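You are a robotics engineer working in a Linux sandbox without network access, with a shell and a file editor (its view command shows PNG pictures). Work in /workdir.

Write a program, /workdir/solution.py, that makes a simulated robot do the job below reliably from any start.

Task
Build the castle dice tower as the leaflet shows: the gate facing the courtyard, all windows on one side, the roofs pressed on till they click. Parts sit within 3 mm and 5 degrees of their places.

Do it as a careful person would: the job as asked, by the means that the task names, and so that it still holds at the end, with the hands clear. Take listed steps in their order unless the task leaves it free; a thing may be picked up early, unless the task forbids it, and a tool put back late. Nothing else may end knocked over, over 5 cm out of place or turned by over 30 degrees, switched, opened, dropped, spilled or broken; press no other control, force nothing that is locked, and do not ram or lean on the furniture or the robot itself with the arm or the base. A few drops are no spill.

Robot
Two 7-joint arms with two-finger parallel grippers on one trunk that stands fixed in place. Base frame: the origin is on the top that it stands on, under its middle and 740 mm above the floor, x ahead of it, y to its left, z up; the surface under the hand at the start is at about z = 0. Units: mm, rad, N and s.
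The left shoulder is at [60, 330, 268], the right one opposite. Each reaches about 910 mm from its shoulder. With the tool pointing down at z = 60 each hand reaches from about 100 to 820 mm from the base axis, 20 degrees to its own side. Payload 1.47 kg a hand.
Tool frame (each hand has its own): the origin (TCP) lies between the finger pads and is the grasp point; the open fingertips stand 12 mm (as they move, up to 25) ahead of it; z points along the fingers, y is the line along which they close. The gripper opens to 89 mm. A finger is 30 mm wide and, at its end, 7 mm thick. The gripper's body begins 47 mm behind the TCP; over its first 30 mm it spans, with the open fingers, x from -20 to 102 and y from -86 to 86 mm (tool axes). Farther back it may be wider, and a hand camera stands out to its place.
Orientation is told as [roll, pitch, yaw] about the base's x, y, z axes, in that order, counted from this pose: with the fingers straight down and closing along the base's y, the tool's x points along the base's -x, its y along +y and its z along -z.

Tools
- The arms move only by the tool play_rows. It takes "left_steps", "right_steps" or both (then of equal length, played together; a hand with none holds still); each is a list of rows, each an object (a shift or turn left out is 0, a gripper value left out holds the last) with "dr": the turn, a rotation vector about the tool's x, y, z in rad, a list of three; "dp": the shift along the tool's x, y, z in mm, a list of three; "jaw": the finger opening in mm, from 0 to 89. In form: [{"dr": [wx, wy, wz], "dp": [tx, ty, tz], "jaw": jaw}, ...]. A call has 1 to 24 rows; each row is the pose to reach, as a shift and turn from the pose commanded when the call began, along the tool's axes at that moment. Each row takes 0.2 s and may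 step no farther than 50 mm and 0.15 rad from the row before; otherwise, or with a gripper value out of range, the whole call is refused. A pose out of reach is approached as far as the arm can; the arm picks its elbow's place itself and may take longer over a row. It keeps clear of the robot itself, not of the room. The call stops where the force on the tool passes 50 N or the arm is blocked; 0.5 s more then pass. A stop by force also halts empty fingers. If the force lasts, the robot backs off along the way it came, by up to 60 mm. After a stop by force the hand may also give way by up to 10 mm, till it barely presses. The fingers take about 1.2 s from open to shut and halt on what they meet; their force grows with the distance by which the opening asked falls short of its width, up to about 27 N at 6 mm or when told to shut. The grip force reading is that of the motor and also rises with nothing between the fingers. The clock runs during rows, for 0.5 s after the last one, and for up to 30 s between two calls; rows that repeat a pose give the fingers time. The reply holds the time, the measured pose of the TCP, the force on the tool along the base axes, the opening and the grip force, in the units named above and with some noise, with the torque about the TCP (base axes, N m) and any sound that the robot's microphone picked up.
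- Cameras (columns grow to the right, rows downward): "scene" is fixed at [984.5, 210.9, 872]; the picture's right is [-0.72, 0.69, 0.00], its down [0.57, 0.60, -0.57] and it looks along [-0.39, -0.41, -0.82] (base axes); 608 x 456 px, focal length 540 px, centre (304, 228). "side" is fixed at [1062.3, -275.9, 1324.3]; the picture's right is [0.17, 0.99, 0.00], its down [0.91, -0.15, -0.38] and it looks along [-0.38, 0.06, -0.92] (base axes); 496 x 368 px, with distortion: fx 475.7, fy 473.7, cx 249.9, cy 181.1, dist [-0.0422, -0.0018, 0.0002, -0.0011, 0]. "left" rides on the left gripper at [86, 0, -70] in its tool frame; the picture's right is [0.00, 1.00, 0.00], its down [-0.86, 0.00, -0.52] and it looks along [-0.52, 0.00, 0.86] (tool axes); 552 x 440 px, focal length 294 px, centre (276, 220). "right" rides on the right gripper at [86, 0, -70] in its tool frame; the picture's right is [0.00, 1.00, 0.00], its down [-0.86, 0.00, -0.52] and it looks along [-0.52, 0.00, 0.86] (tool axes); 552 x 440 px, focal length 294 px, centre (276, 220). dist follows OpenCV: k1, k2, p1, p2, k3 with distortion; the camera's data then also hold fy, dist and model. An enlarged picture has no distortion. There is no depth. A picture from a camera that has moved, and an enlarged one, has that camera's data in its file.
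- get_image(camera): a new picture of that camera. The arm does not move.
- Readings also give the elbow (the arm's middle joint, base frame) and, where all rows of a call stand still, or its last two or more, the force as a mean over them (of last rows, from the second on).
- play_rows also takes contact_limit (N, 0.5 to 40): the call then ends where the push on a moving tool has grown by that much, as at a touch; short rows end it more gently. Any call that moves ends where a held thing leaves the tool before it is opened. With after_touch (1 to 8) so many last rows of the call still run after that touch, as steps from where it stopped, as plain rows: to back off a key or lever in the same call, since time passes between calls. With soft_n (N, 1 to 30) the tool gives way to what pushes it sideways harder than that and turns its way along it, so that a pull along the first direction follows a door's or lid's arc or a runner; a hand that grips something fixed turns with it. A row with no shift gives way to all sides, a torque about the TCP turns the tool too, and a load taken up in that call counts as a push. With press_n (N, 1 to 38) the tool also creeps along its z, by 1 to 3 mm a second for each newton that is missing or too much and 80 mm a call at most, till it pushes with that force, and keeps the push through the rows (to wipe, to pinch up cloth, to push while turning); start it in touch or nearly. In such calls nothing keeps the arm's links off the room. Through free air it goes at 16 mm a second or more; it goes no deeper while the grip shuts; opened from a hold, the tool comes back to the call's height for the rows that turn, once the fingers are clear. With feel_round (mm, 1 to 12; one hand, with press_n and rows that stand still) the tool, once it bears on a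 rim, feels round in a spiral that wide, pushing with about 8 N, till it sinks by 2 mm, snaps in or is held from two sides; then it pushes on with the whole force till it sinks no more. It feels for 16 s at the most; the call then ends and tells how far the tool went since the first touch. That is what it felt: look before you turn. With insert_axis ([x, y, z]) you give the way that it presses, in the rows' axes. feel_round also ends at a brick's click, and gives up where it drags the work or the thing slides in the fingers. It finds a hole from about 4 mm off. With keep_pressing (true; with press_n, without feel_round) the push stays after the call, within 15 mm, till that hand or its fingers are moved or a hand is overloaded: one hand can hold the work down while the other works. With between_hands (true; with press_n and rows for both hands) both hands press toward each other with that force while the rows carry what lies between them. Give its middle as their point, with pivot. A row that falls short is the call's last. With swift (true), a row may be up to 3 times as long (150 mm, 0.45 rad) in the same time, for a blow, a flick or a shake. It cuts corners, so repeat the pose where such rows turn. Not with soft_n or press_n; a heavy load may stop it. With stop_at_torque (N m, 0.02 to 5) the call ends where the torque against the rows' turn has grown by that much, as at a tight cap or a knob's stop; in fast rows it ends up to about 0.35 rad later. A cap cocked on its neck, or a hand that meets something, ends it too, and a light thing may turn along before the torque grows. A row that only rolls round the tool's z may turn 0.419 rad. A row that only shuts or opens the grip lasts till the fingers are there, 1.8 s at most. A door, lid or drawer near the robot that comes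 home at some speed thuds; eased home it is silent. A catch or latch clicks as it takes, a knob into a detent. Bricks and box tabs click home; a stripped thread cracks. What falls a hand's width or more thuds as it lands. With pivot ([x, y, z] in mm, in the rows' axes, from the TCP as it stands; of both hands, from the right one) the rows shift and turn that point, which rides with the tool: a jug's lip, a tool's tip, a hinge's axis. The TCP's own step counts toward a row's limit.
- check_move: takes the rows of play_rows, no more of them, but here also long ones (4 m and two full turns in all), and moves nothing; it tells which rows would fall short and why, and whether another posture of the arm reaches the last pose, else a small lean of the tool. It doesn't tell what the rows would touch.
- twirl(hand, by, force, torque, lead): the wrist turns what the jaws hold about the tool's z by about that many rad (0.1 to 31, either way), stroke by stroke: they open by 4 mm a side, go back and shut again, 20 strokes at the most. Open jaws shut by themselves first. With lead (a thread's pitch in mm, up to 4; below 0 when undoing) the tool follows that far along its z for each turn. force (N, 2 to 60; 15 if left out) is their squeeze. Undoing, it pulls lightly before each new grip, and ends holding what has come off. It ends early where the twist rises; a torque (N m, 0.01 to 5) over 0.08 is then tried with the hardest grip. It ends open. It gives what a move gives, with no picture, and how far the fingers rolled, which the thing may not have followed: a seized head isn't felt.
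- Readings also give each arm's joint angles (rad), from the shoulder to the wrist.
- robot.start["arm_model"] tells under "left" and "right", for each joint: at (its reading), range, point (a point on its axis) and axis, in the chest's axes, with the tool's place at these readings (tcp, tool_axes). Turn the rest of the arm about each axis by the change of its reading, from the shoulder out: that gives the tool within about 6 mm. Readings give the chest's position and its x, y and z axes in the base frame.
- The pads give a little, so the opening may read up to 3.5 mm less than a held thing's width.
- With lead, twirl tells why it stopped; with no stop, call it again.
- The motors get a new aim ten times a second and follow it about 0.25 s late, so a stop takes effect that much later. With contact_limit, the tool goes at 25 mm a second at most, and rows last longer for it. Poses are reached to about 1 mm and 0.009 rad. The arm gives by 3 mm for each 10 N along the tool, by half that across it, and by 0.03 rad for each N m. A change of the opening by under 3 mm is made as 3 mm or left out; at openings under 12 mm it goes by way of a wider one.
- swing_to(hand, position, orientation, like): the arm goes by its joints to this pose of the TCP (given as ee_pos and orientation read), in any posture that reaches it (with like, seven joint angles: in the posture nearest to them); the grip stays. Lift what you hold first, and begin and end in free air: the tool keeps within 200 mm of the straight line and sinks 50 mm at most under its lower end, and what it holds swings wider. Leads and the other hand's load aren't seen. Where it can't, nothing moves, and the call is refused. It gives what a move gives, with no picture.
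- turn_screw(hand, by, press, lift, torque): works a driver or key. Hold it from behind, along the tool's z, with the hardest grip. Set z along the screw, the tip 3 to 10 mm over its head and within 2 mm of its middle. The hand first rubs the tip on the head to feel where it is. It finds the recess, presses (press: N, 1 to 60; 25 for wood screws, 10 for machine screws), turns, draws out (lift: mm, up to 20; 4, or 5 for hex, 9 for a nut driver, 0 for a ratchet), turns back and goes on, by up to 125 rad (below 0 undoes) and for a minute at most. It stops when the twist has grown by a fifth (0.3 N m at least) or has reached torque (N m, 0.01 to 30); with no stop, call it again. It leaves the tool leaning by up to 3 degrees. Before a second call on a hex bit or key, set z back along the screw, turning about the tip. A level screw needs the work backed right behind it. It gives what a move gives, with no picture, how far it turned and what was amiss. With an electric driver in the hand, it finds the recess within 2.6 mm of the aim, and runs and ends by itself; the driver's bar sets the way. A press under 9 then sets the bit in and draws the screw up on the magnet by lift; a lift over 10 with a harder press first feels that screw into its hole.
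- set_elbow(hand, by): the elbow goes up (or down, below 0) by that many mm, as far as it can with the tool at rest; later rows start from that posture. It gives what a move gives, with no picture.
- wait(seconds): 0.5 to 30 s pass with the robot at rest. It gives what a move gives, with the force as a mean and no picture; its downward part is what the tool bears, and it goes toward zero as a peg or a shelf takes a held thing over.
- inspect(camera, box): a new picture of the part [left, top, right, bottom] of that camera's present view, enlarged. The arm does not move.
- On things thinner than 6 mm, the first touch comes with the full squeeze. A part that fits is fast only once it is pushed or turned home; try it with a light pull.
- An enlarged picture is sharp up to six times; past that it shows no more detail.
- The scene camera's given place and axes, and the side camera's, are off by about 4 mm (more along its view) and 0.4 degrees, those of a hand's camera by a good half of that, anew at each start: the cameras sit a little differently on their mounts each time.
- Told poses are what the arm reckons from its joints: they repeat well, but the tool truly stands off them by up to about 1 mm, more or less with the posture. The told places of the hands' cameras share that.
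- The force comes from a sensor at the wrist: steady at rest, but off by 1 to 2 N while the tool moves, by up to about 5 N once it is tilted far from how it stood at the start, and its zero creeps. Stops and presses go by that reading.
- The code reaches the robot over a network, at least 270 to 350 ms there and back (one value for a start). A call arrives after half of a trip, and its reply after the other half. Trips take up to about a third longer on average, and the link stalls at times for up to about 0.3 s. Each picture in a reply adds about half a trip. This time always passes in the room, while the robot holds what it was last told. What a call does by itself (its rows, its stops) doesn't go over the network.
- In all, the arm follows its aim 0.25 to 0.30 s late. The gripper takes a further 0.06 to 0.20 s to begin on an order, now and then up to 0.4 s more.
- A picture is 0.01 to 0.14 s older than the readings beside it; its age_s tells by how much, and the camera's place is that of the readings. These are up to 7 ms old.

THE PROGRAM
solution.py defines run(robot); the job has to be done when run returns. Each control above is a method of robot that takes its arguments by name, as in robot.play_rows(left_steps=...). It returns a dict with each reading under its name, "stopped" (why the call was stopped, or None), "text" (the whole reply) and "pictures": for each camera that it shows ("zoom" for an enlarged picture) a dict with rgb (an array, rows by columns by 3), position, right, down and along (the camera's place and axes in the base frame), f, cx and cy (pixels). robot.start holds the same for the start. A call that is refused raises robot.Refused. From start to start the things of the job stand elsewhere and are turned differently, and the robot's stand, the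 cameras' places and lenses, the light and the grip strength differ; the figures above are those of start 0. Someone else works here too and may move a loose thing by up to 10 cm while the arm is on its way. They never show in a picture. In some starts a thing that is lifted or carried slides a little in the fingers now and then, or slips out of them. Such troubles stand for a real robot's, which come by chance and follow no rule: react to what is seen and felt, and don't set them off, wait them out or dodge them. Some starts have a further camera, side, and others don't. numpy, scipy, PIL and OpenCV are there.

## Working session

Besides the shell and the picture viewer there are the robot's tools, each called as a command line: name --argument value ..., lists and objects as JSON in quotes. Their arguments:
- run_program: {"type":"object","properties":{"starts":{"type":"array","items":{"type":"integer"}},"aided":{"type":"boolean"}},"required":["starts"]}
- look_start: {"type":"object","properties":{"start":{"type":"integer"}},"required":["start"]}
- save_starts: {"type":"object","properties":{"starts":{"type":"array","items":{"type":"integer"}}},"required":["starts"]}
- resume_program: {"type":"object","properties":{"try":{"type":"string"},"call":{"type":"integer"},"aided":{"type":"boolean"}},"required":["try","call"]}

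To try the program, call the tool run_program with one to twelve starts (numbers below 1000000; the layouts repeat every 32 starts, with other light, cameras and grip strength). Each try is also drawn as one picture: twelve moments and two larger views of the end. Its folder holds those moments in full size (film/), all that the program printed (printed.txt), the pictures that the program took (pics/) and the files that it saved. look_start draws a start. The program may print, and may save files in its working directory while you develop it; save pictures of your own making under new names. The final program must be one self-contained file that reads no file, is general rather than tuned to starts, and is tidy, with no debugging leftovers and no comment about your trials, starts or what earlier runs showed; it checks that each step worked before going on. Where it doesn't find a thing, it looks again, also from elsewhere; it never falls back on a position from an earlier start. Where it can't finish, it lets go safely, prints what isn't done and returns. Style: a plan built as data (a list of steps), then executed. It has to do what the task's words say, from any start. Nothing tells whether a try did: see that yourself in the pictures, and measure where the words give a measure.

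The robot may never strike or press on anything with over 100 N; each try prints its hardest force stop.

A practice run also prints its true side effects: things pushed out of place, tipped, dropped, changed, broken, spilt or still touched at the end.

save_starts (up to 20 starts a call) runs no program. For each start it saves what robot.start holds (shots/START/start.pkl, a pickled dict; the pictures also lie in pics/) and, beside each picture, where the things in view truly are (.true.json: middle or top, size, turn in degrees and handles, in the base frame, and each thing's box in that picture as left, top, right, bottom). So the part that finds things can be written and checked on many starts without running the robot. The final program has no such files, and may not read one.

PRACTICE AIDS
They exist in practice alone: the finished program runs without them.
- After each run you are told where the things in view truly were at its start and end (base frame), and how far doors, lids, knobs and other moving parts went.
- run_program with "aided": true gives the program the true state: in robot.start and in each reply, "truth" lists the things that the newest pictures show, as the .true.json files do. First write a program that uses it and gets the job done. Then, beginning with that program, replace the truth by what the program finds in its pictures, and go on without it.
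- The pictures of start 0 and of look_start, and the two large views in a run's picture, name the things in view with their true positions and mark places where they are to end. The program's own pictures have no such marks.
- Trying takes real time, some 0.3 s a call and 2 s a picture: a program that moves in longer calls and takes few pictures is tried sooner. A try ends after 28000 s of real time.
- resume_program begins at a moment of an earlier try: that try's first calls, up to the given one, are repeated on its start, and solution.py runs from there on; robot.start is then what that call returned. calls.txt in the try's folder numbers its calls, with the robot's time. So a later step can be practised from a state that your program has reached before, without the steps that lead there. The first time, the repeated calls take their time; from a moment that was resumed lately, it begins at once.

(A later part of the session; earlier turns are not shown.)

View /workdir/tmp/a.png

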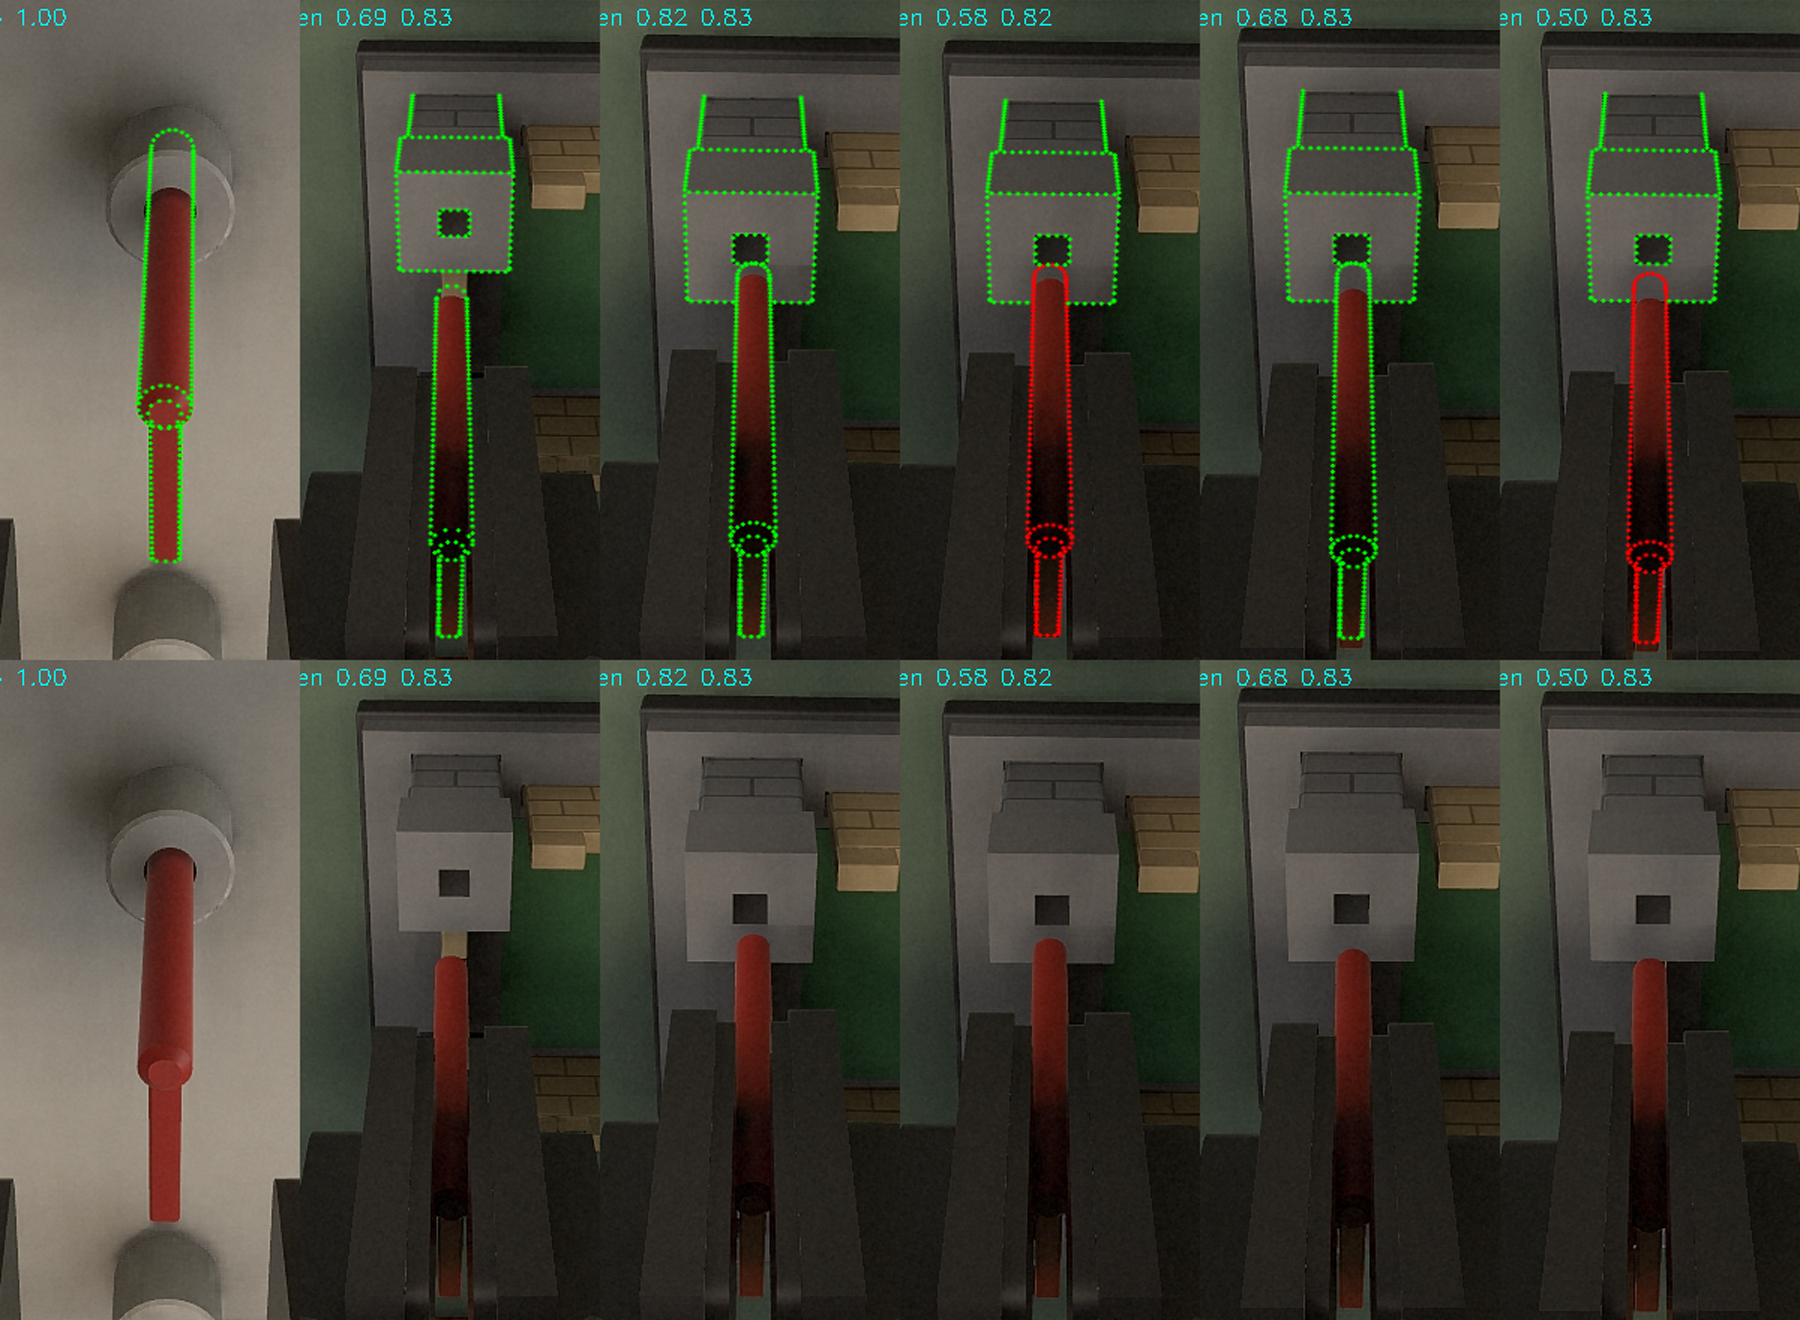

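```bash
cd /workdir && wc -l src/* && cat src/a_head.py src/b_shapes.py
```

```text
   83 src/a_head.py
  355 src/b_shapes.py
  384 src/c_vision.py
  241 src/d_arm.py
  200 src/e_planner.py
  251 src/f_table.py
  413 src/g_builder.py
 1927 total
"""Builds the castle dice tower of the leaflet with two arms and their cameras.

Units are mm, rad and N. Poses are 4 x 4 matrices in the base frame. A part's own frame has
its origin under its middle and z up; x runs along a rampart, toward the gate, along a flag,
and on the courtyard from the tower to the pillars. Windows lie on the -y side.
"""
from collections import Counter
from dataclasses import dataclass, replace
from functools import cached_property, lru_cache, partial
from itertools import product

import cv2
import numpy as np
from numpy.linalg import inv, norm
from scipy.spatial import ConvexHull
from scipy.spatial.distance import cdist
from scipy.spatial.transform import Rotation

DEG = np.pi / 180
UP = np.array([0.0, 0.0, 1.0])


class Trouble(Exception):
    """A step did not work out."""


# ------------------------------------------------------------------ poses

def frame(xyz=(0, 0, 0), yaw=0.0, pitch=0.0, roll=0.0):
    pose = np.eye(4)
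    pose[:3, :3] = Rotation.from_euler("xyz", [roll, pitch, yaw]).as_matrix()
    pose[:3, 3] = xyz
    return pose


def from_vector(v):
    """The pose of a shift v[:3] and a rotation vector v[3:]."""
    pose = np.eye(4)
    pose[:3, :3] = Rotation.from_rotvec(v[3:]).as_matrix()
    pose[:3, 3] = v[:3]
    return pose


def axes_pose(position, axes):
    """The pose with these x, y and z axes."""
    return from_vector(np.r_[position, Rotation.from_matrix(np.transpose(axes)).as_rotvec()])


def to_vector(pose):
    return np.r_[pose[:3, 3], Rotation.from_matrix(pose[:3, :3]).as_rotvec()]


def apply(pose, points):
    return np.asarray(points, float) @ pose[:3, :3].T + pose[:3, 3]


def shifted(pose, by):
    """The pose moved along the base axes."""
    pose = pose.copy()
    pose[:3, 3] += by
    return pose


def heading(pose):
    return np.arctan2(pose[1, 0], pose[0, 0])


def lean(pose):
    """The angle between the pose's z and the vertical."""
    return np.arccos(np.clip(pose[2, 2], -1, 1))


def angle_between(a, b):
    return norm(to_vector(inv(a) @ b)[3:])


def apart(a, b):
    """The level distance between two poses."""
    return norm(a[:2, 3] - b[:2, 3])


DOWN = np.diag([-1.0, 1.0, -1.0, 1.0])  # the tool at orientation [0, 0, 0]


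# ------------------------------------------------------------------ models of the things

class Shape:
    """Convex solids, with the edges that a camera can see on them."""

    def __init__(self, colour=None, turns=1, lying=()):
        self.colour = colour
        self.turns = turns  # how often its edges look the same in a full turn; 0 for a round thing
        self.rests = [np.eye(4)] + [frame(pitch=p * DEG, roll=r * DEG) for p, r in lying]
        self.steady = self.rests[:2]  # the ways in which it may be set down
        self.solids, self.edges, self.flanks, self.pinches, self.nips = [], [], [], [], []
        self.painted = self.solids  # the solids that bear its colour
        self.ramp = self.window = self.holder = self.marks = None
        self.sway = 0.0  # how far it may lean where it stands
        self.sketches = {}

    def outline(self, points, closed=True):
        points = [np.array(p, float) for p in points]
        self.edges += zip(points, points[1:] + points[:1] if closed else points[1:])

    def rectangle(self, x0, x1, y0, y1, z):
        self.outline([(x0, y0, z), (x1, y0, z), (x1, y1, z), (x0, y1, z)])

    def uprights(self, x0, x1, y0, y1, z0, z1):
        for x, y in product((x0, x1), (y0, y1)):
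            self.outline([(x, y, z0), (x, y, z1)], closed=False)

    def block(self, x0, x1, y0, y1, z0, z1):
        self.solids.append(np.array(list(product((x0, x1), (y0, y1), (z0, z1))), float))

    def box(self, x0, x1, y0, y1, z0, z1, rims=None):
        self.block(x0, x1, y0, y1, z0, z1)
        self.uprights(x0, x1, y0, y1, z0, z1)
        for z in (z0, z1) if rims is None else rims:
            self.rectangle(x0, x1, y0, y1, z)

    @staticmethod
    def circle(x, y, z, radius, count=20):
        angles = np.arange(count) * 2 * np.pi / count
        return np.c_[x + radius * np.cos(angles), y + radius * np.sin(angles), np.full(count, z)]

    def ring(self, x, y, z, radius):
        count = int(np.clip(4 * radius, 10, 32))
        self.outline(self.circle(x, y, z, radius * (1 + (np.pi / count) ** 2 / 3), count))

    def cone(self, x, y, z0, r0, z1, r1):
        self.solids.append(np.r_[self.circle(x, y, z0, r0), self.circle(x, y, z1, r1)])
        self.flanks.append((x, y, z0, r0, z1, r1))

    def pinch(self, point, yaw, width, depths, offsets=(0, -5, 5, -9, 9), cost=0.0):
        """A place to take it by, across y turned by `yaw`; the fingertips go one of the depths past the point."""
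        self.pinches.append((frame(point, yaw * DEG), width, depths, offsets, cost))

    def nip(self, point, yaw, width, cost=0.0):
        """A place to take it by its edges when it lies flat; from a cost of 2 on, it leaves no room for a second hand."""
        self.nips += [(frame(point) @ inv(rest) @ frame(yaw=yaw * DEG), width, cost) for rest in self.rests[1:]]

    @cached_property
    def corners(self):
        return np.concatenate(self.solids)

    @cached_property
    def middle(self):
        return (self.corners.min(0) + self.corners.max(0)) / 2

    @cached_property
    def radius(self):
        return norm(self.corners - self.middle, axis=1).max()

    @cached_property
    def planes(self):
        """For each solid, its faces as rows [normal, offset]; inside is below zero."""
        return [np.unique(ConvexHull(s).equations.round(4), axis=0) for s in self.solids]

    def stood(self, pose, level):
        """The pose raised or lowered till the thing touches the level."""
        return shifted(pose, (level - apply(pose, self.corners)[:, 2].min()) * UP)

    def farthest(self, one, other):
        """How far any corner moves between two poses."""
        return norm(apply(one, self.corners) - apply(other, self.corners), axis=1).max()

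    def surroundings(self, pose, margin):
        corners = apply(pose, self.corners)
        return np.concatenate([corners + step for step in margin * np.r_[np.eye(3)[:2], -np.eye(3)[:2]]])

    def hides(self, points, eye):
        hidden = np.zeros(len(points), bool)
        for planes in self.planes:
            depth = -(points @ planes[:, :3].T + planes[:, 3]) - 0.06
            rate = (eye - points) @ planes[:, :3].T + 1e-9
            enter = np.where(rate < 0, depth / rate, 0).max(1)
            leave = np.where(rate > 0, depth / rate, 1).min(1)
            hidden |= np.maximum(enter, 0) < np.minimum(leave, 1)
        return hidden

    def distance(self, points):
        """A lower bound on the distance of the points from the thing."""
        return np.min([(points @ p[:, :3].T + p[:, 3]).max(-1) for p in self.planes], axis=0)

    def samples(self, eye, spacing):
        """Points on the edges and outlines that show from the eye, and their directions."""
        lines = list(self.edges)
        for x, y, z0, r0, z1, r1 in self.flanks:
            dx, dy, dz = eye - (x, y, z0)
            cosine = (r0 - dz * (r0 - r1) / (z1 - z0)) / max(np.hypot(dx, dy), 1e-6)
            if abs(cosine) < 1:
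                for a in np.arctan2(dy, dx) + np.array([1, -1]) * np.arccos(cosine):
                    lines.append([(x + r * np.cos(a), y + r * np.sin(a), z) for r, z in ((r0, z0), (r1, z1))])
        lines = np.array(lines, float)
        spans = lines[:, 1] - lines[:, 0]
        lengths = norm(spans, axis=1)
        counts = np.maximum(1, np.round(lengths / spacing)).astype(int)
        which = np.repeat(np.arange(len(lines)), counts)
        along = np.concatenate([(np.arange(n) + 0.5) / n for n in counts])
        points = lines[which, 0] + spans[which] * along[:, None]
        seen = ~self.hides(points, eye)
        return points[seen], (spans / lengths[:, None])[which][seen]

    def sketch(self, eye):
        """Some sixty samples as they show from about the eye's direction."""
        direction = tuple(np.round(6 * (eye - self.middle) / norm(eye - self.middle)))
        if direction not in self.sketches:
            points, directions = self.samples(self.middle + 60 * np.array(direction), self.radius / 10)
            some = np.linspace(0, len(points) - 1, min(60, len(points))).astype(int)
            self.sketches[direction] = points[some], directions[some]
        return self.sketches[direction]


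SOCKET_DEPTH = 6.0  # how far a part goes into the courtyard or the storey under it
COURT_TOP = 14.0
TRAY_FLOOR = 4.0
TOWER_X, PILLAR_X, RAMPART_X, SIDE_Y = -64.0, 81.0, 19.0, 36.0
PEG_XY, TURRET_TOP = 22.0, 33.6


def courtyard_shape():
    shape = Shape("felt")
    shape.block(-100, 100, -50, 50, 0, COURT_TOP)
    shape.rectangle(-100, 100, -50, 50, COURT_TOP)
    shape.rectangle(-34, 70, -31, 31, COURT_TOP + 0.2)
    holes = [(TOWER_X, 0, 24.85, 24.85), (PILLAR_X, 0, 2.58, 23.2)]
    for y in (-SIDE_Y, SIDE_Y):
        holes += [(RAMPART_X, y, 48.25, 2.58), (PILLAR_X, y, 9.18, 9.18)]
    for x, y, a, b in holes:
        shape.rectangle(x - a, x + a, y - b, y + b, COURT_TOP)
    shape.painted = [np.array(list(product((-34, 70), (-31, 31), (COURT_TOP,))), float)]
    return shape


def storey_shape(colour, height, ramp):
    """`ramp` gives x and z of the two ends of the green ramp inside."""
    shape = Shape(colour, turns=4, lying=[(90, 0), (180, 0)])
    shape.box(-27.83, 27.83, -27.83, 27.83, SOCKET_DEPTH, height)
    shape.block(-24.5, 24.5, -24.5, 24.5, 0, SOCKET_DEPTH)
    for half, z in ((24.98, height), (24.5, 0)):
        shape.rectangle(-half, half, -half, half, z)
    walls = Shape()
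    for a, b in ((-28, -25), (25, 28)):
        walls.block(a, b, -28, 28, SOCKET_DEPTH, height)
        walls.block(-28, 28, a, b, SOCKET_DEPTH, height)
    shape.painted = walls.solids
    shape.ramp = np.array(ramp, float)
    shape.pinch((0, 0, height - 9), 90, 56, (9,))
    shape.pinch((0, 0, height - 7), 0, 56, (6,), cost=0.8)
    shape.window = np.array(list(product((-4, 0, 4), (-28.5,), height - np.array([19, 23, 27]))))
    return shape


def crown_shape():
    shape = Shape("stone", turns=4, lying=[(90, 0), (180, 0)])
    wall = Shape()
    inner, outer = 25.09, 27.87
    wall.block(-PEG_XY, PEG_XY, inner, outer, SOCKET_DEPTH, 22)
    wall.box(-4.92, 4.92, inner, outer, 22, 27.93, rims=[27.93])
    wall.outline([(-16, outer, SOCKET_DEPTH), (16, outer, SOCKET_DEPTH)], closed=False)
    for y, side in product((inner, outer), (-1, 1)):
        wall.outline([(5 * side, y, 22), (15 * side, y, 22)], closed=False)
    for k in range(4):
        turn = frame(yaw=k * np.pi / 2)
        shape.solids += [apply(turn, s) for s in wall.solids]
        shape.edges += [apply(turn, e) for e in wall.edges]
        x, y, _ = apply(turn, (PEG_XY, PEG_XY, 0))
        shape.cone(x, y, SOCKET_DEPTH, 7.8, TURRET_TOP, 7.8)
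        shape.cone(x, y, TURRET_TOP, 4, 39.04, 4)
        for z, radius in ((TURRET_TOP, 7.8), (39.04, 4), (40.06, 3)):
            shape.ring(x, y, z, radius)
    shape.painted = list(shape.solids)
    shape.block(-24.5, 24.5, -24.5, 24.5, 0, SOCKET_DEPTH)
    shape.pinch((0, 0, 16), 0, 56, (7,), offsets=(0,))
    return shape


def pillar_shape():
    shape = Shape("stone", turns=4, lying=[(87.8, 0), (180, 0)])
    shape.box(-8.8, 8.8, -8.8, 8.8, 0.15, 29.85, rims=[0.15])
    shape.box(-9.98, 9.98, -9.98, 9.98, 29.85, 44)
    shape.rectangle(-2.67, 2.67, -2.67, 2.67, 44)
    shape.pinch((0, 0, 37), 0, 20, (7, 4))
    return shape


def rampart_shape(half, merlons):
    shape = Shape("tan", turns=2, lying=[(0, 90)])
    merlon, sill, face = 9.85, 28.25, 2.43
    shape.box(-half, half, -face, face, 0, sill, rims=[0])
    pitch = (2 * half - merlon) / (merlons - 1)
    for k in range(merlons):
        x = k * pitch - half
        shape.box(x, x + merlon, -face, face, sill, 34, rims=[34])
        if k:
            shape.rectangle(x - pitch + merlon, x, -face, face, sill)
    shape.pinch((0, 0, 24), 0, 4.5, (6,))
    for x in np.linspace(-1, 1, 7) * (half - 10):
        shape.nip((x, 0, 17), 0, 34, cost=0.0 if abs(x) > 35 else 2 + abs(x) / 50)
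    for z in (17, 11, 23) if half < 35 else ():
        shape.nip((0, 0, z), 90, 2 * half, cost=abs(z - 17) / 12)
    shape.holder = Shape()
    shape.holder.block(-half - 3.8, half + 3.8, -5.2, 5.2, 0, 6)
    return shape


def roof_shape():
    shape = Shape("blue", turns=0, lying=[(116.8, 0)])
    profile = [(0, 9.92), (0.52, 10.42), (8.02, 10.42), (25.93, 1.21)]
    for low, high in zip(profile, profile[1:]):
        shape.cone(0, 0, *low, *high)
    for z, radius in profile + [(0, 4.66)]:
        shape.ring(0, 0, z, radius)
    shape.pinch((0, 0, 4.5), 0, 21, (2.5, 4), offsets=(0, -2, 2))
    return shape


def pennant_shape(colour):
    shape = Shape(colour, lying=[(0, 90), (0, -90)])
    shape.cone(0, 0, 0.8, 2.39, 51, 2.39)
    shape.solids.append(np.r_[shape.circle(0, 0, 0, 1.5), shape.circle(0, 0, 52, 1.5)])
    for z, radius in ((0.8, 2.39), (51, 2.39), (52, 1.5)):
        shape.ring(0, 0, z, radius)
    flag = [(2, 33.1), (21.87, 36.7), (21.87, 46.37), (2, 49.67)]
    sides = [[(x, y, z) for x, z in flag] for y in (-1.36, 1.36)]
    shape.solids.append(np.concatenate(sides))
    for side in sides:
        shape.outline(side, closed=False)
    for k in (1, 2):
        shape.outline([side[k] for side in sides], closed=False)
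    shape.sway, shape.steady, shape.rests[0] = 0.04, shape.rests[1:], frame(pitch=0.05)
    shape.pinch((0, 0, 43), 0, 4.7, (7,))
    for z, cost in ((11, 0.0), (6, 0.3), (15, 0.3)):
        shape.nip((0, 0, z), 90, 4.7, cost)
    shape.nip((9.8, 0, 42), 90, 24.3, cost=2.5)
    shape.holder = Shape()
    shape.holder.cone(0, 0, 0, 6.8, 13, 6.8)
    return shape


def tray_shape(colour):
    shape = Shape(colour, turns=2)
    for a, b in ((-132, -128), (128, 132)):
        shape.block(-145, 145, a, b, 0, 10)
        shape.block(a + np.sign(a) * 13, b + np.sign(a) * 13, -132, 132, 0, 10)
    shape.block(-145, 145, -132, 132, 0, TRAY_FLOOR - 0.5)
    for side in (-1, 1):
        shape.outline([(-130, 131 * side, 10), (130, 131 * side, 10)], closed=False)
        shape.outline([(144 * side, -117, 10), (144 * side, 117, 10)], closed=False)
    return shape


def leaflet_shape(ridge, back, printed):
    """A tent whose front rises from the y axis to the ridge (x, z), and whose back comes down at x = `back`."""
    def front(across, up):
        return np.array([(v * ridge[0], u, v * ridge[1]) for u, v in product(across, np.divide(up, norm(ridge)))])

    shape, across, length = Shape(), np.linspace(-200, 200, 9), norm(ridge)
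    shape.solids.append(np.r_[front((-211, 211), (0, length)), [(back, u, 0) for u in (-211, 211)]])
    paper = np.r_[front(across, np.linspace(100, length - 12, 4)), front(across[:5], (8, 45)), front(across[5:], (5,))]
    shape.marks = [
        ("paper", 1.0, paper),
        ("paper", -0.5, front((-223, 223), np.linspace(20, length - 12, 6))),
        ("dark", 0.7, front((70, 100, 155, 185), (20, 73))) if printed else ("mat", -0.2, paper),
        ("mat", 0.7, np.array([(10, u, 0) for u in across])),
    ]
    return shape


def headroom_shape():
    """The room that anything on the table may take up."""
    shape = Shape()
    shape.block(200, 900, -900, 900, 0, 265)
    return shape


def stand_shape():
    """The feet of the arms, and the post between them."""
    shape = Shape()
    shape.block(-300, 70, -60, 60, 0, 110)
    shape.block(-300, 25, -30, 30, 0, 900)
    for y in (-330, 330):
        shape.cone(60, y, 0, 70, 190, 70)
    return shape


def column_shape():
    """The room that a parked arm takes up over its foot."""
    shape = Shape()
    shape.cone(0, 0, 0, 80, 215, 80)
    shape.cone(0, 0, 215, 130, 620, 130)
    return shape


def fingertip(opening):
    """How far the fingers reach past the TCP; they swing on links of 55 mm."""
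    return np.sqrt(55 ** 2 - (opening / 2 - 9) ** 2) - 30.04


@lru_cache(None)
def fingers_shape(opening):
    """The fingers and knuckles, in the tool's frame."""
    shape, y, z = Shape(), opening / 2, fingertip(opening)
    for side in (-1, 1):
        shape.block(-16, 16, side * y, side * (y + 7), z - 39, z)
        shape.block(-10, 10, side * y, side * (y + 14), z - 50, z - 12)
        shape.block(-19, 19, side * (y + 3), side * (y + 32), -75, z - 39)
    return shape


def pads_shape(opening):
    """The sharp edges of the finger pads, in the tool's frame."""
    shape, y, z = Shape(), opening / 2, fingertip(opening)
    shape.block(-1, 1, -1, 1, -1, 1)
    lines = [[(-10, y, z - 0.55), (10, y, z - 0.55)], [(-9, y, z - 37.74), (9, y, z - 37.74)],
             [(16, y + 6.83, z - 11), (16, y + 6.83, z - 2)]]
    lines += [[(x, y, z - 32), (x, y, z - 5)] for x in (-14.53, 14.53)]
    lines += [[(16, y + 3, z - back), (16, y + 6.2, z - back)] for back in (1.73, 39.1)]
    shape.edges = [np.array(line) * (1, side, 1) for line in lines for side in (-1, 1)]
    return shape


SHAPES = {
    "courtyard": courtyard_shape(),
    "pillar": pillar_shape(),
    "long rampart": rampart_shape(47.75, 6),
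    "short rampart": rampart_shape(22.87, 3),
    "gatehouse": storey_shape("stone", 60, [(-25, 50.7), (21, 7.5)]),
    "beige storey": storey_shape("tan", 48, [(-1.8, 17), (25, 38.5)]),
    "purple storey": storey_shape("purple", 48, [(-25, 38.5), (1.8, 17)]),
    "crown": crown_shape(),
    "roof": roof_shape(),
    "red pennant": pennant_shape("red"),
    "yellow pennant": pennant_shape("yellow"),
    "orange tray": tray_shape("orange"),
    "white tray": tray_shape("white"),
}
LEAFLETS = [leaflet_shape((-151, 262), -300, printed=True), leaflet_shape((-42, 170), -265, printed=False)]
```

```bash
cd /workdir && cat src/c_vision.py
```

```text
# ------------------------------------------------------------------ pictures

def ramp(value, zero, one):
    return np.clip((value - zero) / (one - zero), 0, 1)


def tints(rgb):
    """Warmth, greenness and brightness of each pixel, on a log scale."""
    r, g, b = np.log(cv2.GaussianBlur(rgb.astype(np.float32), (0, 0), 0.7) + 6).transpose(2, 0, 1)
    return np.dstack([(r - b) / 2, g - (r + b) / 2, g])


def mat_tint(rgb):
    """The tint of the green table mat, which serves as the white balance."""
    pixels = tints(rgb)[::3, ::3].reshape(-1, 3)
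    tint = np.array([0.0, 0.15, 4.7])
    for width in (0.09, 0.06, 0.05, 0.05):
        near = (np.abs(pixels - tint) < (3 * width, width, 0.8)).all(1)
        if near.sum() > 200:
            tint = np.median(pixels[near], axis=0)
    return tint


def camera_pose(picture):
    return axes_pose(picture["position"], [picture[k] for k in ("right", "down", "along")])


def unhidden(points, eye, others):
    """Which of the points the eye sees past the other things, given as pairs of shape and pose."""
    seen = np.ones(len(points), bool)
    for shape, pose in others:
        rays, middle = points - eye, apply(pose, shape.middle) - eye
        near = seen & (norm(np.cross(rays, middle), axis=1) < shape.radius * norm(rays, axis=1))
        if near.any():
            seen[near] = ~shape.hides(apply(inv(pose), points[near]), apply(inv(pose), eye))
    return seen


class View:
    """A picture with its camera."""

    def __init__(self, picture, pose=None, mat=None):
        self.pose = camera_pose(picture) if pose is None else pose
        self.f = picture["f"]
        self.centre = np.array([picture["cx"], picture["cy"]]) - 0.5
        self.rgb = np.ascontiguousarray(picture["rgb"])
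        self.size = np.array(self.rgb.shape[1::-1])
        self.mat = mat_tint(self.rgb) if mat is None else mat
        self.colour, self.edge_map = lru_cache(None)(self._colour), lru_cache(None)(self._edge_map)

    @property
    def eye(self):
        return self.pose[:3, 3]

    def depth(self, points):
        return (np.asarray(points) - self.eye) @ self.pose[:3, 2]

    def project(self, points):
        local = (np.asarray(points) - self.eye) @ self.pose[:3, :3]
        return local[..., :2] / np.maximum(local[..., 2:], 1) * self.f + self.centre

    def on_level(self, pixels, z):
        """Where the pixels' rays meet the level z."""
        flat = (np.asarray(pixels, float) - self.centre) / self.f
        rays = np.concatenate([flat, np.ones(flat.shape[:-1] + (1,))], -1) @ self.pose[:3, :3].T
        return self.eye + rays * ((z - self.eye[2]) / np.minimum(rays[..., 2], -1e-3))[..., None]

    def scale(self, point):
        """Pixels per mm at the point."""
        return self.f / max(self.depth(point), 20.0)

    def inside(self, pixels, border=0):
        return ((pixels >= border) & (pixels < self.size - 1 - border)).all(-1)

    def box_round(self, points):
        """The part of the picture that holds the points, a sixth of the whole at least."""
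        pixels = np.clip(self.project(points), 0, self.size)
        low, high = pixels.min(0), pixels.max(0)
        half = self.size / 2 * np.clip(((high - low) / self.size).max(), 1 / 6, 1)
        middle = np.clip((low + high) / 2, half, self.size - half)
        return [int(v) for v in np.round(np.r_[middle - half, middle + half])]

    @cached_property
    def tone(self):
        return cv2.GaussianBlur(np.sqrt(self.rgb.astype(np.float32) + 8), (0, 0), 0.8)

    @cached_property
    def tint(self):
        return tints(self.rgb) - (self.mat - (0, 0.15, 0)).astype(np.float32)

    def _colour(self, name):
        """How well each pixel goes with the named colour, from 0 to 1."""
        warm, green, bright = self.tint.transpose(2, 0, 1)
        strength, hue = np.hypot(warm, green), np.arctan2(green, warm) / DEG

        def hued(middle, half, least):
            off = np.abs((hue - middle + 180) % 360 - 180)
            return ramp(off, half + 6, half - 6) * ramp(strength, 0.75 * least, 1.25 * least)

        neutral = ramp(np.abs(green), 0.11, 0.06) * ramp(np.abs(warm), 0.24, 0.16)
        return {
            "blue": lambda: hued(-172, 26, 0.25),
            "purple": lambda: hued(-100, 32, 0.3),
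            "red": lambda: hued(-41, 18, 0.25),
            "yellow": lambda: hued(37, 16, 0.33),
            "orange": lambda: hued(14, 24, 0.65),
            "tan": lambda: hued(20, 20, 0.11) * ramp(strength, 0.6, 0.45),
            "felt": lambda: hued(97, 26, 0.33),
            "mat": lambda: ramp(np.abs(green - 0.16), 0.1, 0.06) * ramp(np.abs(warm), 0.24, 0.16),
            "white": lambda: neutral * ramp(bright, -0.1, 0.2),
            "paper": lambda: neutral * ramp(bright, -0.35, -0.05),
            "dark": lambda: ramp(bright, -0.15, -0.45),
            "stone": lambda: ramp(np.abs(green + 0.07), 0.17, 0.12) * ramp(np.abs(warm - 0.17), 0.38, 0.28),
        }[name]().astype(np.float32)

    def _edge_map(self, width):
        """For each pixel and eight directions across: how clearly an edge runs within that many pixels."""
        tone = cv2.GaussianBlur(self.tone, (0, 0), 0.25 * width) * np.float32(np.hypot(1, 0.2 * width) / 8)
        dx, dy = cv2.Sobel(tone, -1, 1, 0), cv2.Sobel(tone, -1, 0, 1)
        slopes = np.dstack([norm(dx * np.cos(a) + dy * np.sin(a), axis=2) for a in np.arange(8) * np.pi / 8])
        slopes = np.maximum(slopes - np.roll(slopes, 4, axis=2), 0)
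        return cv2.dilate((slopes / (slopes + 0.25)).astype(np.float32), np.ones((width, width)))

    def lookup(self, table, pixels, *layer):
        """The table's values at the pixels; 0 outside the picture."""
        column, row = np.moveaxis(np.clip(pixels + 0.5, 0, self.size - 1).astype(int), -1, 0)
        return table[(row, column, *layer)] * self.inside(pixels)

    def tinge(self, name, points):
        """For each point: 1 where it has the named colour, -1 where not, 0 outside the picture."""
        pixels = self.project(points)
        return 2 * self.lookup(self.colour(name), pixels) - self.inside(pixels)

    def edge_points(self, shape, pose, others=(), spacing=5.0):
        """The thing's edge points that show here, with their pixels and normals in the picture."""
        spacing /= self.scale(apply(pose, shape.middle))
        points, directions = shape.samples(apply(inv(pose), self.eye), spacing)
        points, directions = apply(pose, points), directions @ pose[:3, :3].T
        pixels = self.project(points)
        keep = self.inside(pixels, 4)
        keep[keep] = unhidden(points[keep], self.eye, others)
        along = self.project(points + 0.1 * directions) - pixels
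        keep &= norm(along, axis=1) > 0.02 * self.scale(apply(pose, shape.middle))
        normals = along[keep, ::-1] * (1, -1) / norm(along[keep], axis=1, keepdims=True)
        return points[keep], pixels[keep], normals

    def steepness(self, pixels, normals, reach):
        """Offsets along the normals, half a pixel apart, and the picture's slope at each."""
        offsets = np.arange(-reach - 1, reach + 1.1, 0.5)
        tones = 0
        for aside in (-2.0, 0.0, 2.0):
            spots = (pixels + aside * normals[:, ::-1] * (1, -1))[:, None] + offsets[:, None] * normals[:, None]
            tones = tones + cv2.remap(self.tone, spots.astype(np.float32), None, cv2.INTER_CUBIC,
                                      borderMode=cv2.BORDER_REPLICATE) / 3
        return offsets[1:-1], norm(tones[:, 2:] - tones[:, :-2], axis=2)

    def nearest_edges(self, pixels, normals, reach):
        """How far along each normal an edge lies, and how clear it is."""
        offsets, slope = self.steepness(pixels, normals, reach)
        peaks = (slope[:, 1:-1] >= slope[:, 2:]) & (slope[:, 1:-1] > slope[:, :-2])
        appeal = peaks * np.sqrt(slope[:, 1:-1]) * np.exp(-0.5 * (offsets[1:-1] / (0.6 * reach)) ** 2)
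        best, rows = appeal.argmax(1) + 1, np.arange(len(pixels))
        a, b, c = (slope[rows, best + k] for k in (-1, 0, 1))
        fine = np.clip(0.25 * (a - c) / np.minimum(a - 2 * b + c, -1e-6), -0.5, 0.5)
        return offsets[best] + fine, ramp(b, 0.1, 0.45) * peaks.any(1)

    def sensitivity(self, points, normals, about):
        """Pixels along the normals for each mm and rad of a motion in the frame `about`."""
        local = (points - self.eye) @ self.pose[:3, :3]
        pull = np.c_[normals, -(normals * local[:, :2]).sum(1) / local[:, 2]] * self.f / local[:, 2:]
        pull = pull @ self.pose[:3, :3].T @ about[:3, :3]
        return np.c_[pull, np.cross(apply(inv(about), points), pull)]


@dataclass
class Fit:
    pose: np.ndarray
    quality: float  # the share of the model's edges that the picture bears out


def fair_shares(normals):
    """Weights that give the edges of each direction about the same say."""
    weights = 1 / np.maximum(((normals @ normals.T) ** 8).mean(1), 0.1)
    return weights / weights.sum()


def level_frame(shape, pose):
    """A frame with z up at the thing's middle."""
    return frame(apply(pose, shape.middle), heading(pose))


def best_start(view, shape, pose, ranges, others=(), about=None):
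    """Tries a grid of motions (half ranges for the six axes) and gives the pose that best meets edges."""
    about = level_frame(shape, pose) if about is None else about
    points, pixels, normals = view.edge_points(shape, pose, others, spacing=8.0)
    if len(points) < 8:
        return pose
    gain = view.sensitivity(points, normals, about)
    ranges = np.array(ranges, float)
    travel = ranges * np.sqrt((gain ** 2).mean(0))
    step = max(1.5, (np.prod(2 * travel[ranges > 0] + 1) / 9000) ** (1 / np.count_nonzero(ranges)))
    grid = np.array(list(product(*[np.linspace(-r, r, 2 * int(np.ceil(t / step)) + 1)
                                   for r, t in zip(ranges, travel)])))
    moves = grid @ gain.T
    reach = int(np.abs(moves).max()) + 2
    offsets, slope = view.steepness(pixels, normals, reach)
    slope = cv2.dilate(slope / (slope + 0.4), np.ones((1, 2 * int(step) - 1)))
    columns = np.round((moves - offsets[0]) * 2).astype(int)
    scores = slope[np.arange(len(points)), columns] @ fair_shares(normals)
    scores -= 0.02 * norm(grid / np.maximum(ranges, 1e-9), axis=1)
    return about @ from_vector(grid[scores.argmax()]) @ inv(about) @ pose


def fit(view, shape, pose, freedom, others=(), about=None, start=None, reaches=(5, 3, 2, 2)):
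    """Moves the model onto the picture's edges; `freedom` is how far it may stray on each of six axes."""
    about = level_frame(shape, pose) if about is None else about
    stiffness = np.diag(1 / np.square(freedom))
    motion = np.zeros(6) if start is None else to_vector(inv(about) @ start @ inv(pose) @ about)
    quality = 0.0
    for reach in reaches:
        now = about @ from_vector(motion)
        points, pixels, normals = view.edge_points(shape, now @ inv(about) @ pose, others)
        if len(points) < 10:
            return Fit(pose, 0.0)
        offsets, clear = view.nearest_edges(pixels, normals, reach)
        gain, step = view.sensitivity(points, normals, now), np.zeros(6)
        for width in np.geomspace(reach, 0.25 * reach, 5):
            weights = clear / (1 + ((offsets - gain @ step) / width) ** 2)
            step = np.linalg.solve((gain.T * weights) @ gain + stiffness,
                                   gain.T @ (weights * offsets) - stiffness @ motion)
        motion = to_vector(from_vector(motion) @ from_vector(step))
        quality = float(fair_shares(normals) @ (clear * ramp(np.abs(offsets - gain @ step), 1.3, 0.6)))
    return Fit(about @ from_vector(motion) @ inv(about) @ pose, quality)


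def colour_share(view, shape, pose):
    """How much of the thing's picture has its colour."""
    mask = np.zeros(view.size[::-1], np.uint8)
    for solid in shape.painted:
        corners = np.clip(view.project(apply(pose, solid)), -1e4, 1e4)
        cv2.fillConvexPoly(mask, cv2.convexHull(np.round(8 * corners).astype(np.int32)), 1, shift=3)
    return float(view.colour(shape.colour)[mask > 0].sum() / max(mask.sum(), 1))


def weighed(view, shape, result):
    """The fit, marked down where the thing lacks its colour or is cut off by the picture's border."""
    shown = view.inside(view.project(apply(result.pose, shape.corners)), -0.05 * view.size).mean()
    support = ramp(colour_share(view, shape, result.pose), 0, 0.35) * ramp(shown, 0, 0.8)
    return Fit(result.pose, result.quality * np.sqrt(support))


def lock_on(view, shape, pose, play, others):
    """Fits a thing that lies within `play` mm of the pose."""
    turn = min(0.3, 1.5 * play / shape.radius) * (bool(shape.turns) or lean(pose) > 0.1)
    if shape.holder and lean(pose) < 0.2:
        others = [*others, (shape.holder, pose)]
    for part in (1.0, 0.4, 0.15)[:2 + bool(shape.sway)]:
        pose = best_start(view, shape, pose, np.array([play, play, 0, shape.sway, shape.sway, turn]) * part, others)
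    freedom = (5, 5, 0.3 if shape.sway else 1, 0.004 + shape.sway, 0.004 + shape.sway, 0.1)
    return weighed(view, shape, fit(view, shape, pose, freedom, others, reaches=(3, 2, 2)))


def lock_on_askew(view, shape, pose, others):
    """Fits a thing that lies about there, but propped up on something."""
    about, ground, results = level_frame(shape, pose), apply(pose, shape.corners)[:, 2].min(), []
    tilts = [(0, 0)] + [tilt for size in (0.22, 0.5) for tilt in Shape.circle(0, 0, 0, size, 8)[:, :2]]
    for pitch, roll in tilts:
        start = shape.stood(about @ frame(pitch=pitch, roll=roll) @ inv(about) @ pose, ground)
        middle = apply(start, shape.middle)
        start = shifted(start, view.on_level(view.project(about[:3, 3]), middle[2]) - middle)
        start = best_start(view, shape, start, (5, 5, 0, 0, 0, 0.15), others)
        results.append(fit(view, shape, start, (5, 5, 5, 0.2, 0.2, 0.2), others, reaches=(9, 6, 4, 3, 2)))
    best = max(results, key=lambda result: result.quality)
    return weighed(view, shape, fit(view, shape, best.pose, (5, 5, 5, 0.2, 0.2, 0.2), others))


def search(view, shape, rest, ground, others, count):
    """Finds things of this shape that lie as `rest` does, at any place and heading; best first.

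    `ground` gives the level that things stand on at a point.
    """
    rest = shape.stood(shifted(rest, -apply(rest, shape.middle)), 0)
    height = apply(rest, shape.middle)[2]
    step = np.clip(shape.radius / 14, 2, 8)
    turns = shape.turns if abs(rest[2, 2]) > 0.99 else 1
    spread = norm(apply(rest, shape.corners)[:, :2], axis=1).max()
    yaws = np.linspace(0, 2 * np.pi / max(turns, 1), int(np.pi * spread / step / turns) + 1 if turns else 1, False)
    poses = [frame(yaw=yaw) @ rest for yaw in yaws]
    scale = view.scale(view.on_level(view.size / 2, height))
    density = cv2.blur(view.colour(shape.colour), (int(1.2 * shape.radius * scale) + 1,) * 2)
    edges = view.edge_map(int(step * scale) | 1)
    corners = view.on_level(list(product(*zip((0, 0), view.size))), height)[:, :2]
    low, high = np.maximum(corners.min(0), (0, -900)), np.minimum(corners.max(0), 900)
    offsets = step * np.array(list(product(np.arange(-9.5, 10), np.arange(-9.5, 10), (0,))))
    hits = []
    for x, y in product(*[np.arange(a + 10 * step, b + 10 * step, 20 * step) for a, b in zip(low, high)]):
        tile = np.array([x, y, ground(np.array([x, y, 0]))])
        middles = tile + offsets + height * UP
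        presence = ramp(view.lookup(density, view.project(middles)), 0.03, 0.15)
        keep = presence > 0
        keep[keep] = unhidden(middles[keep], view.eye, others)
        if not keep.any():
            continue
        for pose in poses:
            pose = shifted(pose, tile)
            points, directions = (rows @ pose[:3, :3].T for rows in shape.sketch(apply(inv(pose), view.eye)))
            points += pose[:3, 3]
            along = view.project(points + 0.1 * directions) - view.project(points)
            bins = np.round(np.arctan2(along[:, 0], -along[:, 1]) * 8 / np.pi).astype(int) % 8
            scores = view.lookup(edges, view.project(points + offsets[keep, None]), bins).mean(1) * presence[keep]
            hits.append((scores.max(), shifted(pose, offsets[keep][scores.argmax()])))
    picked = []
    for score, pose in sorted(hits, key=lambda hit: -hit[0]):
        if len(picked) == count or score < 0.25:
            break
        if all(apart(pose, other) > 3 * step or angle_between(pose, other) > 7 * step / spread for other in picked):
            picked.append(pose)
    found = []
    for pose in picked:
        middle = apply(pose, shape.middle)
        pose = shifted(pose, view.on_level(view.project(middle), ground(middle) + height) - middle)
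        found.append(lock_on(view, shape, pose, 1.5 * step, others))
    return sorted(found, key=lambda result: -result.quality)


def storey_turn(view, shape, pose, others, expected):
    """Tells a storey's four sides apart by its ramp and window; in doubt, it keeps to the pose expected."""
    top, scores = shape.corners[:, 2].max(), []
    mouth = np.array(list(product(np.linspace(-22, 22, 12), np.linspace(-22, 22, 12), (top,))))
    poses = [pose @ frame(yaw=k * np.pi / 2) for k in range(4)]

    def agreement(colour, points, there):
        return np.mean(view.tinge(colour, points) * np.where(there, 1, -1) * unhidden(points, view.eye, others))

    for turned in poses:
        eye = apply(inv(turned), view.eye)
        (x0, z0), (x1, z1) = shape.ramp
        normal, rays = np.array([z0 - z1, 0, x1 - x0]), mouth - eye
        steps = (((x0, 0, z0) - eye) @ normal) / (rays @ normal)
        x, y, _ = (eye + rays * steps[:, None]).T
        score = agreement("felt", apply(turned, mouth), (steps > 1) & (x > x0) & (x < x1) & (np.abs(y) < 25))
        for side in poses:
            if apply(inv(side), view.eye)[1] < -50:
                score += 0.3 * agreement("yellow", apply(side, shape.window), side is turned)
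        scores.append(score + 0.1 * (expected is not None and angle_between(turned, expected) < 0.3))
    return poses[np.argmax(scores)]


def facing(point):
    """Rows [x, y, heading] of the places from which the leaflet would face the point."""
    yaw, away, aside = np.array(list(product(np.arange(0, 360, 5) * DEG, range(90, 400, 14), range(-196, 200, 14)))).T
    places = np.c_[point[0] - away * np.cos(yaw) + aside * np.sin(yaw),
                   point[1] - away * np.sin(yaw) - aside * np.cos(yaw), yaw]
    return places[norm(places[:, :2], axis=1) < norm(point[:2]) + 50]


def find_tent(views, shape, places):
    """Finds the leaflet near one of the places, by the colours at its marks."""
    def score(places):
        x, y, yaw = places.T[..., None]
        cos, sin, total = np.cos(yaw), np.sin(yaw), 0
        for view, (colour, weight, points) in product(views, shape.marks):
            u, v, z = points.T
            placed = np.stack([x + cos * u - sin * v, y + sin * u + cos * v, z + 0 * x], -1)
            front = cos * (view.eye[0] - x) + sin * (view.eye[1] - y) > -0.25 * view.eye[2]
            total = total + weight * (view.tinge(colour, placed) * front).mean(1)
        return total

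    for step in (14.0, 7.0, 3.0):
        best = places[np.argsort(-score(places))[:20]]
        places = best[:, None] + np.array(list(product((-2, -1, 0, 1, 2), repeat=3))) * (step, step, step / 200)
        places = places.reshape(-1, 3)
    scores = score(places)
    x, y, yaw = places[scores.argmax()]
    return Fit(frame((x, y, 0), yaw), scores.max())


def calibrate(picture, opening, mount):
    """The true pose of a hand's camera in the tool's frame, from the finger pads that it sees."""
    view, pads = View(picture, mount), pads_shape(opening)
    start = best_start(view, pads, np.eye(4), (6, 6, 10, 0, 0, 0.015), about=mount)
    result = fit(view, pads, np.eye(4), (2, 2, 2.5, 0.004, 0.004, 0.004), about=mount, start=start)
    return Fit(inv(result.pose) @ mount, result.quality)
```

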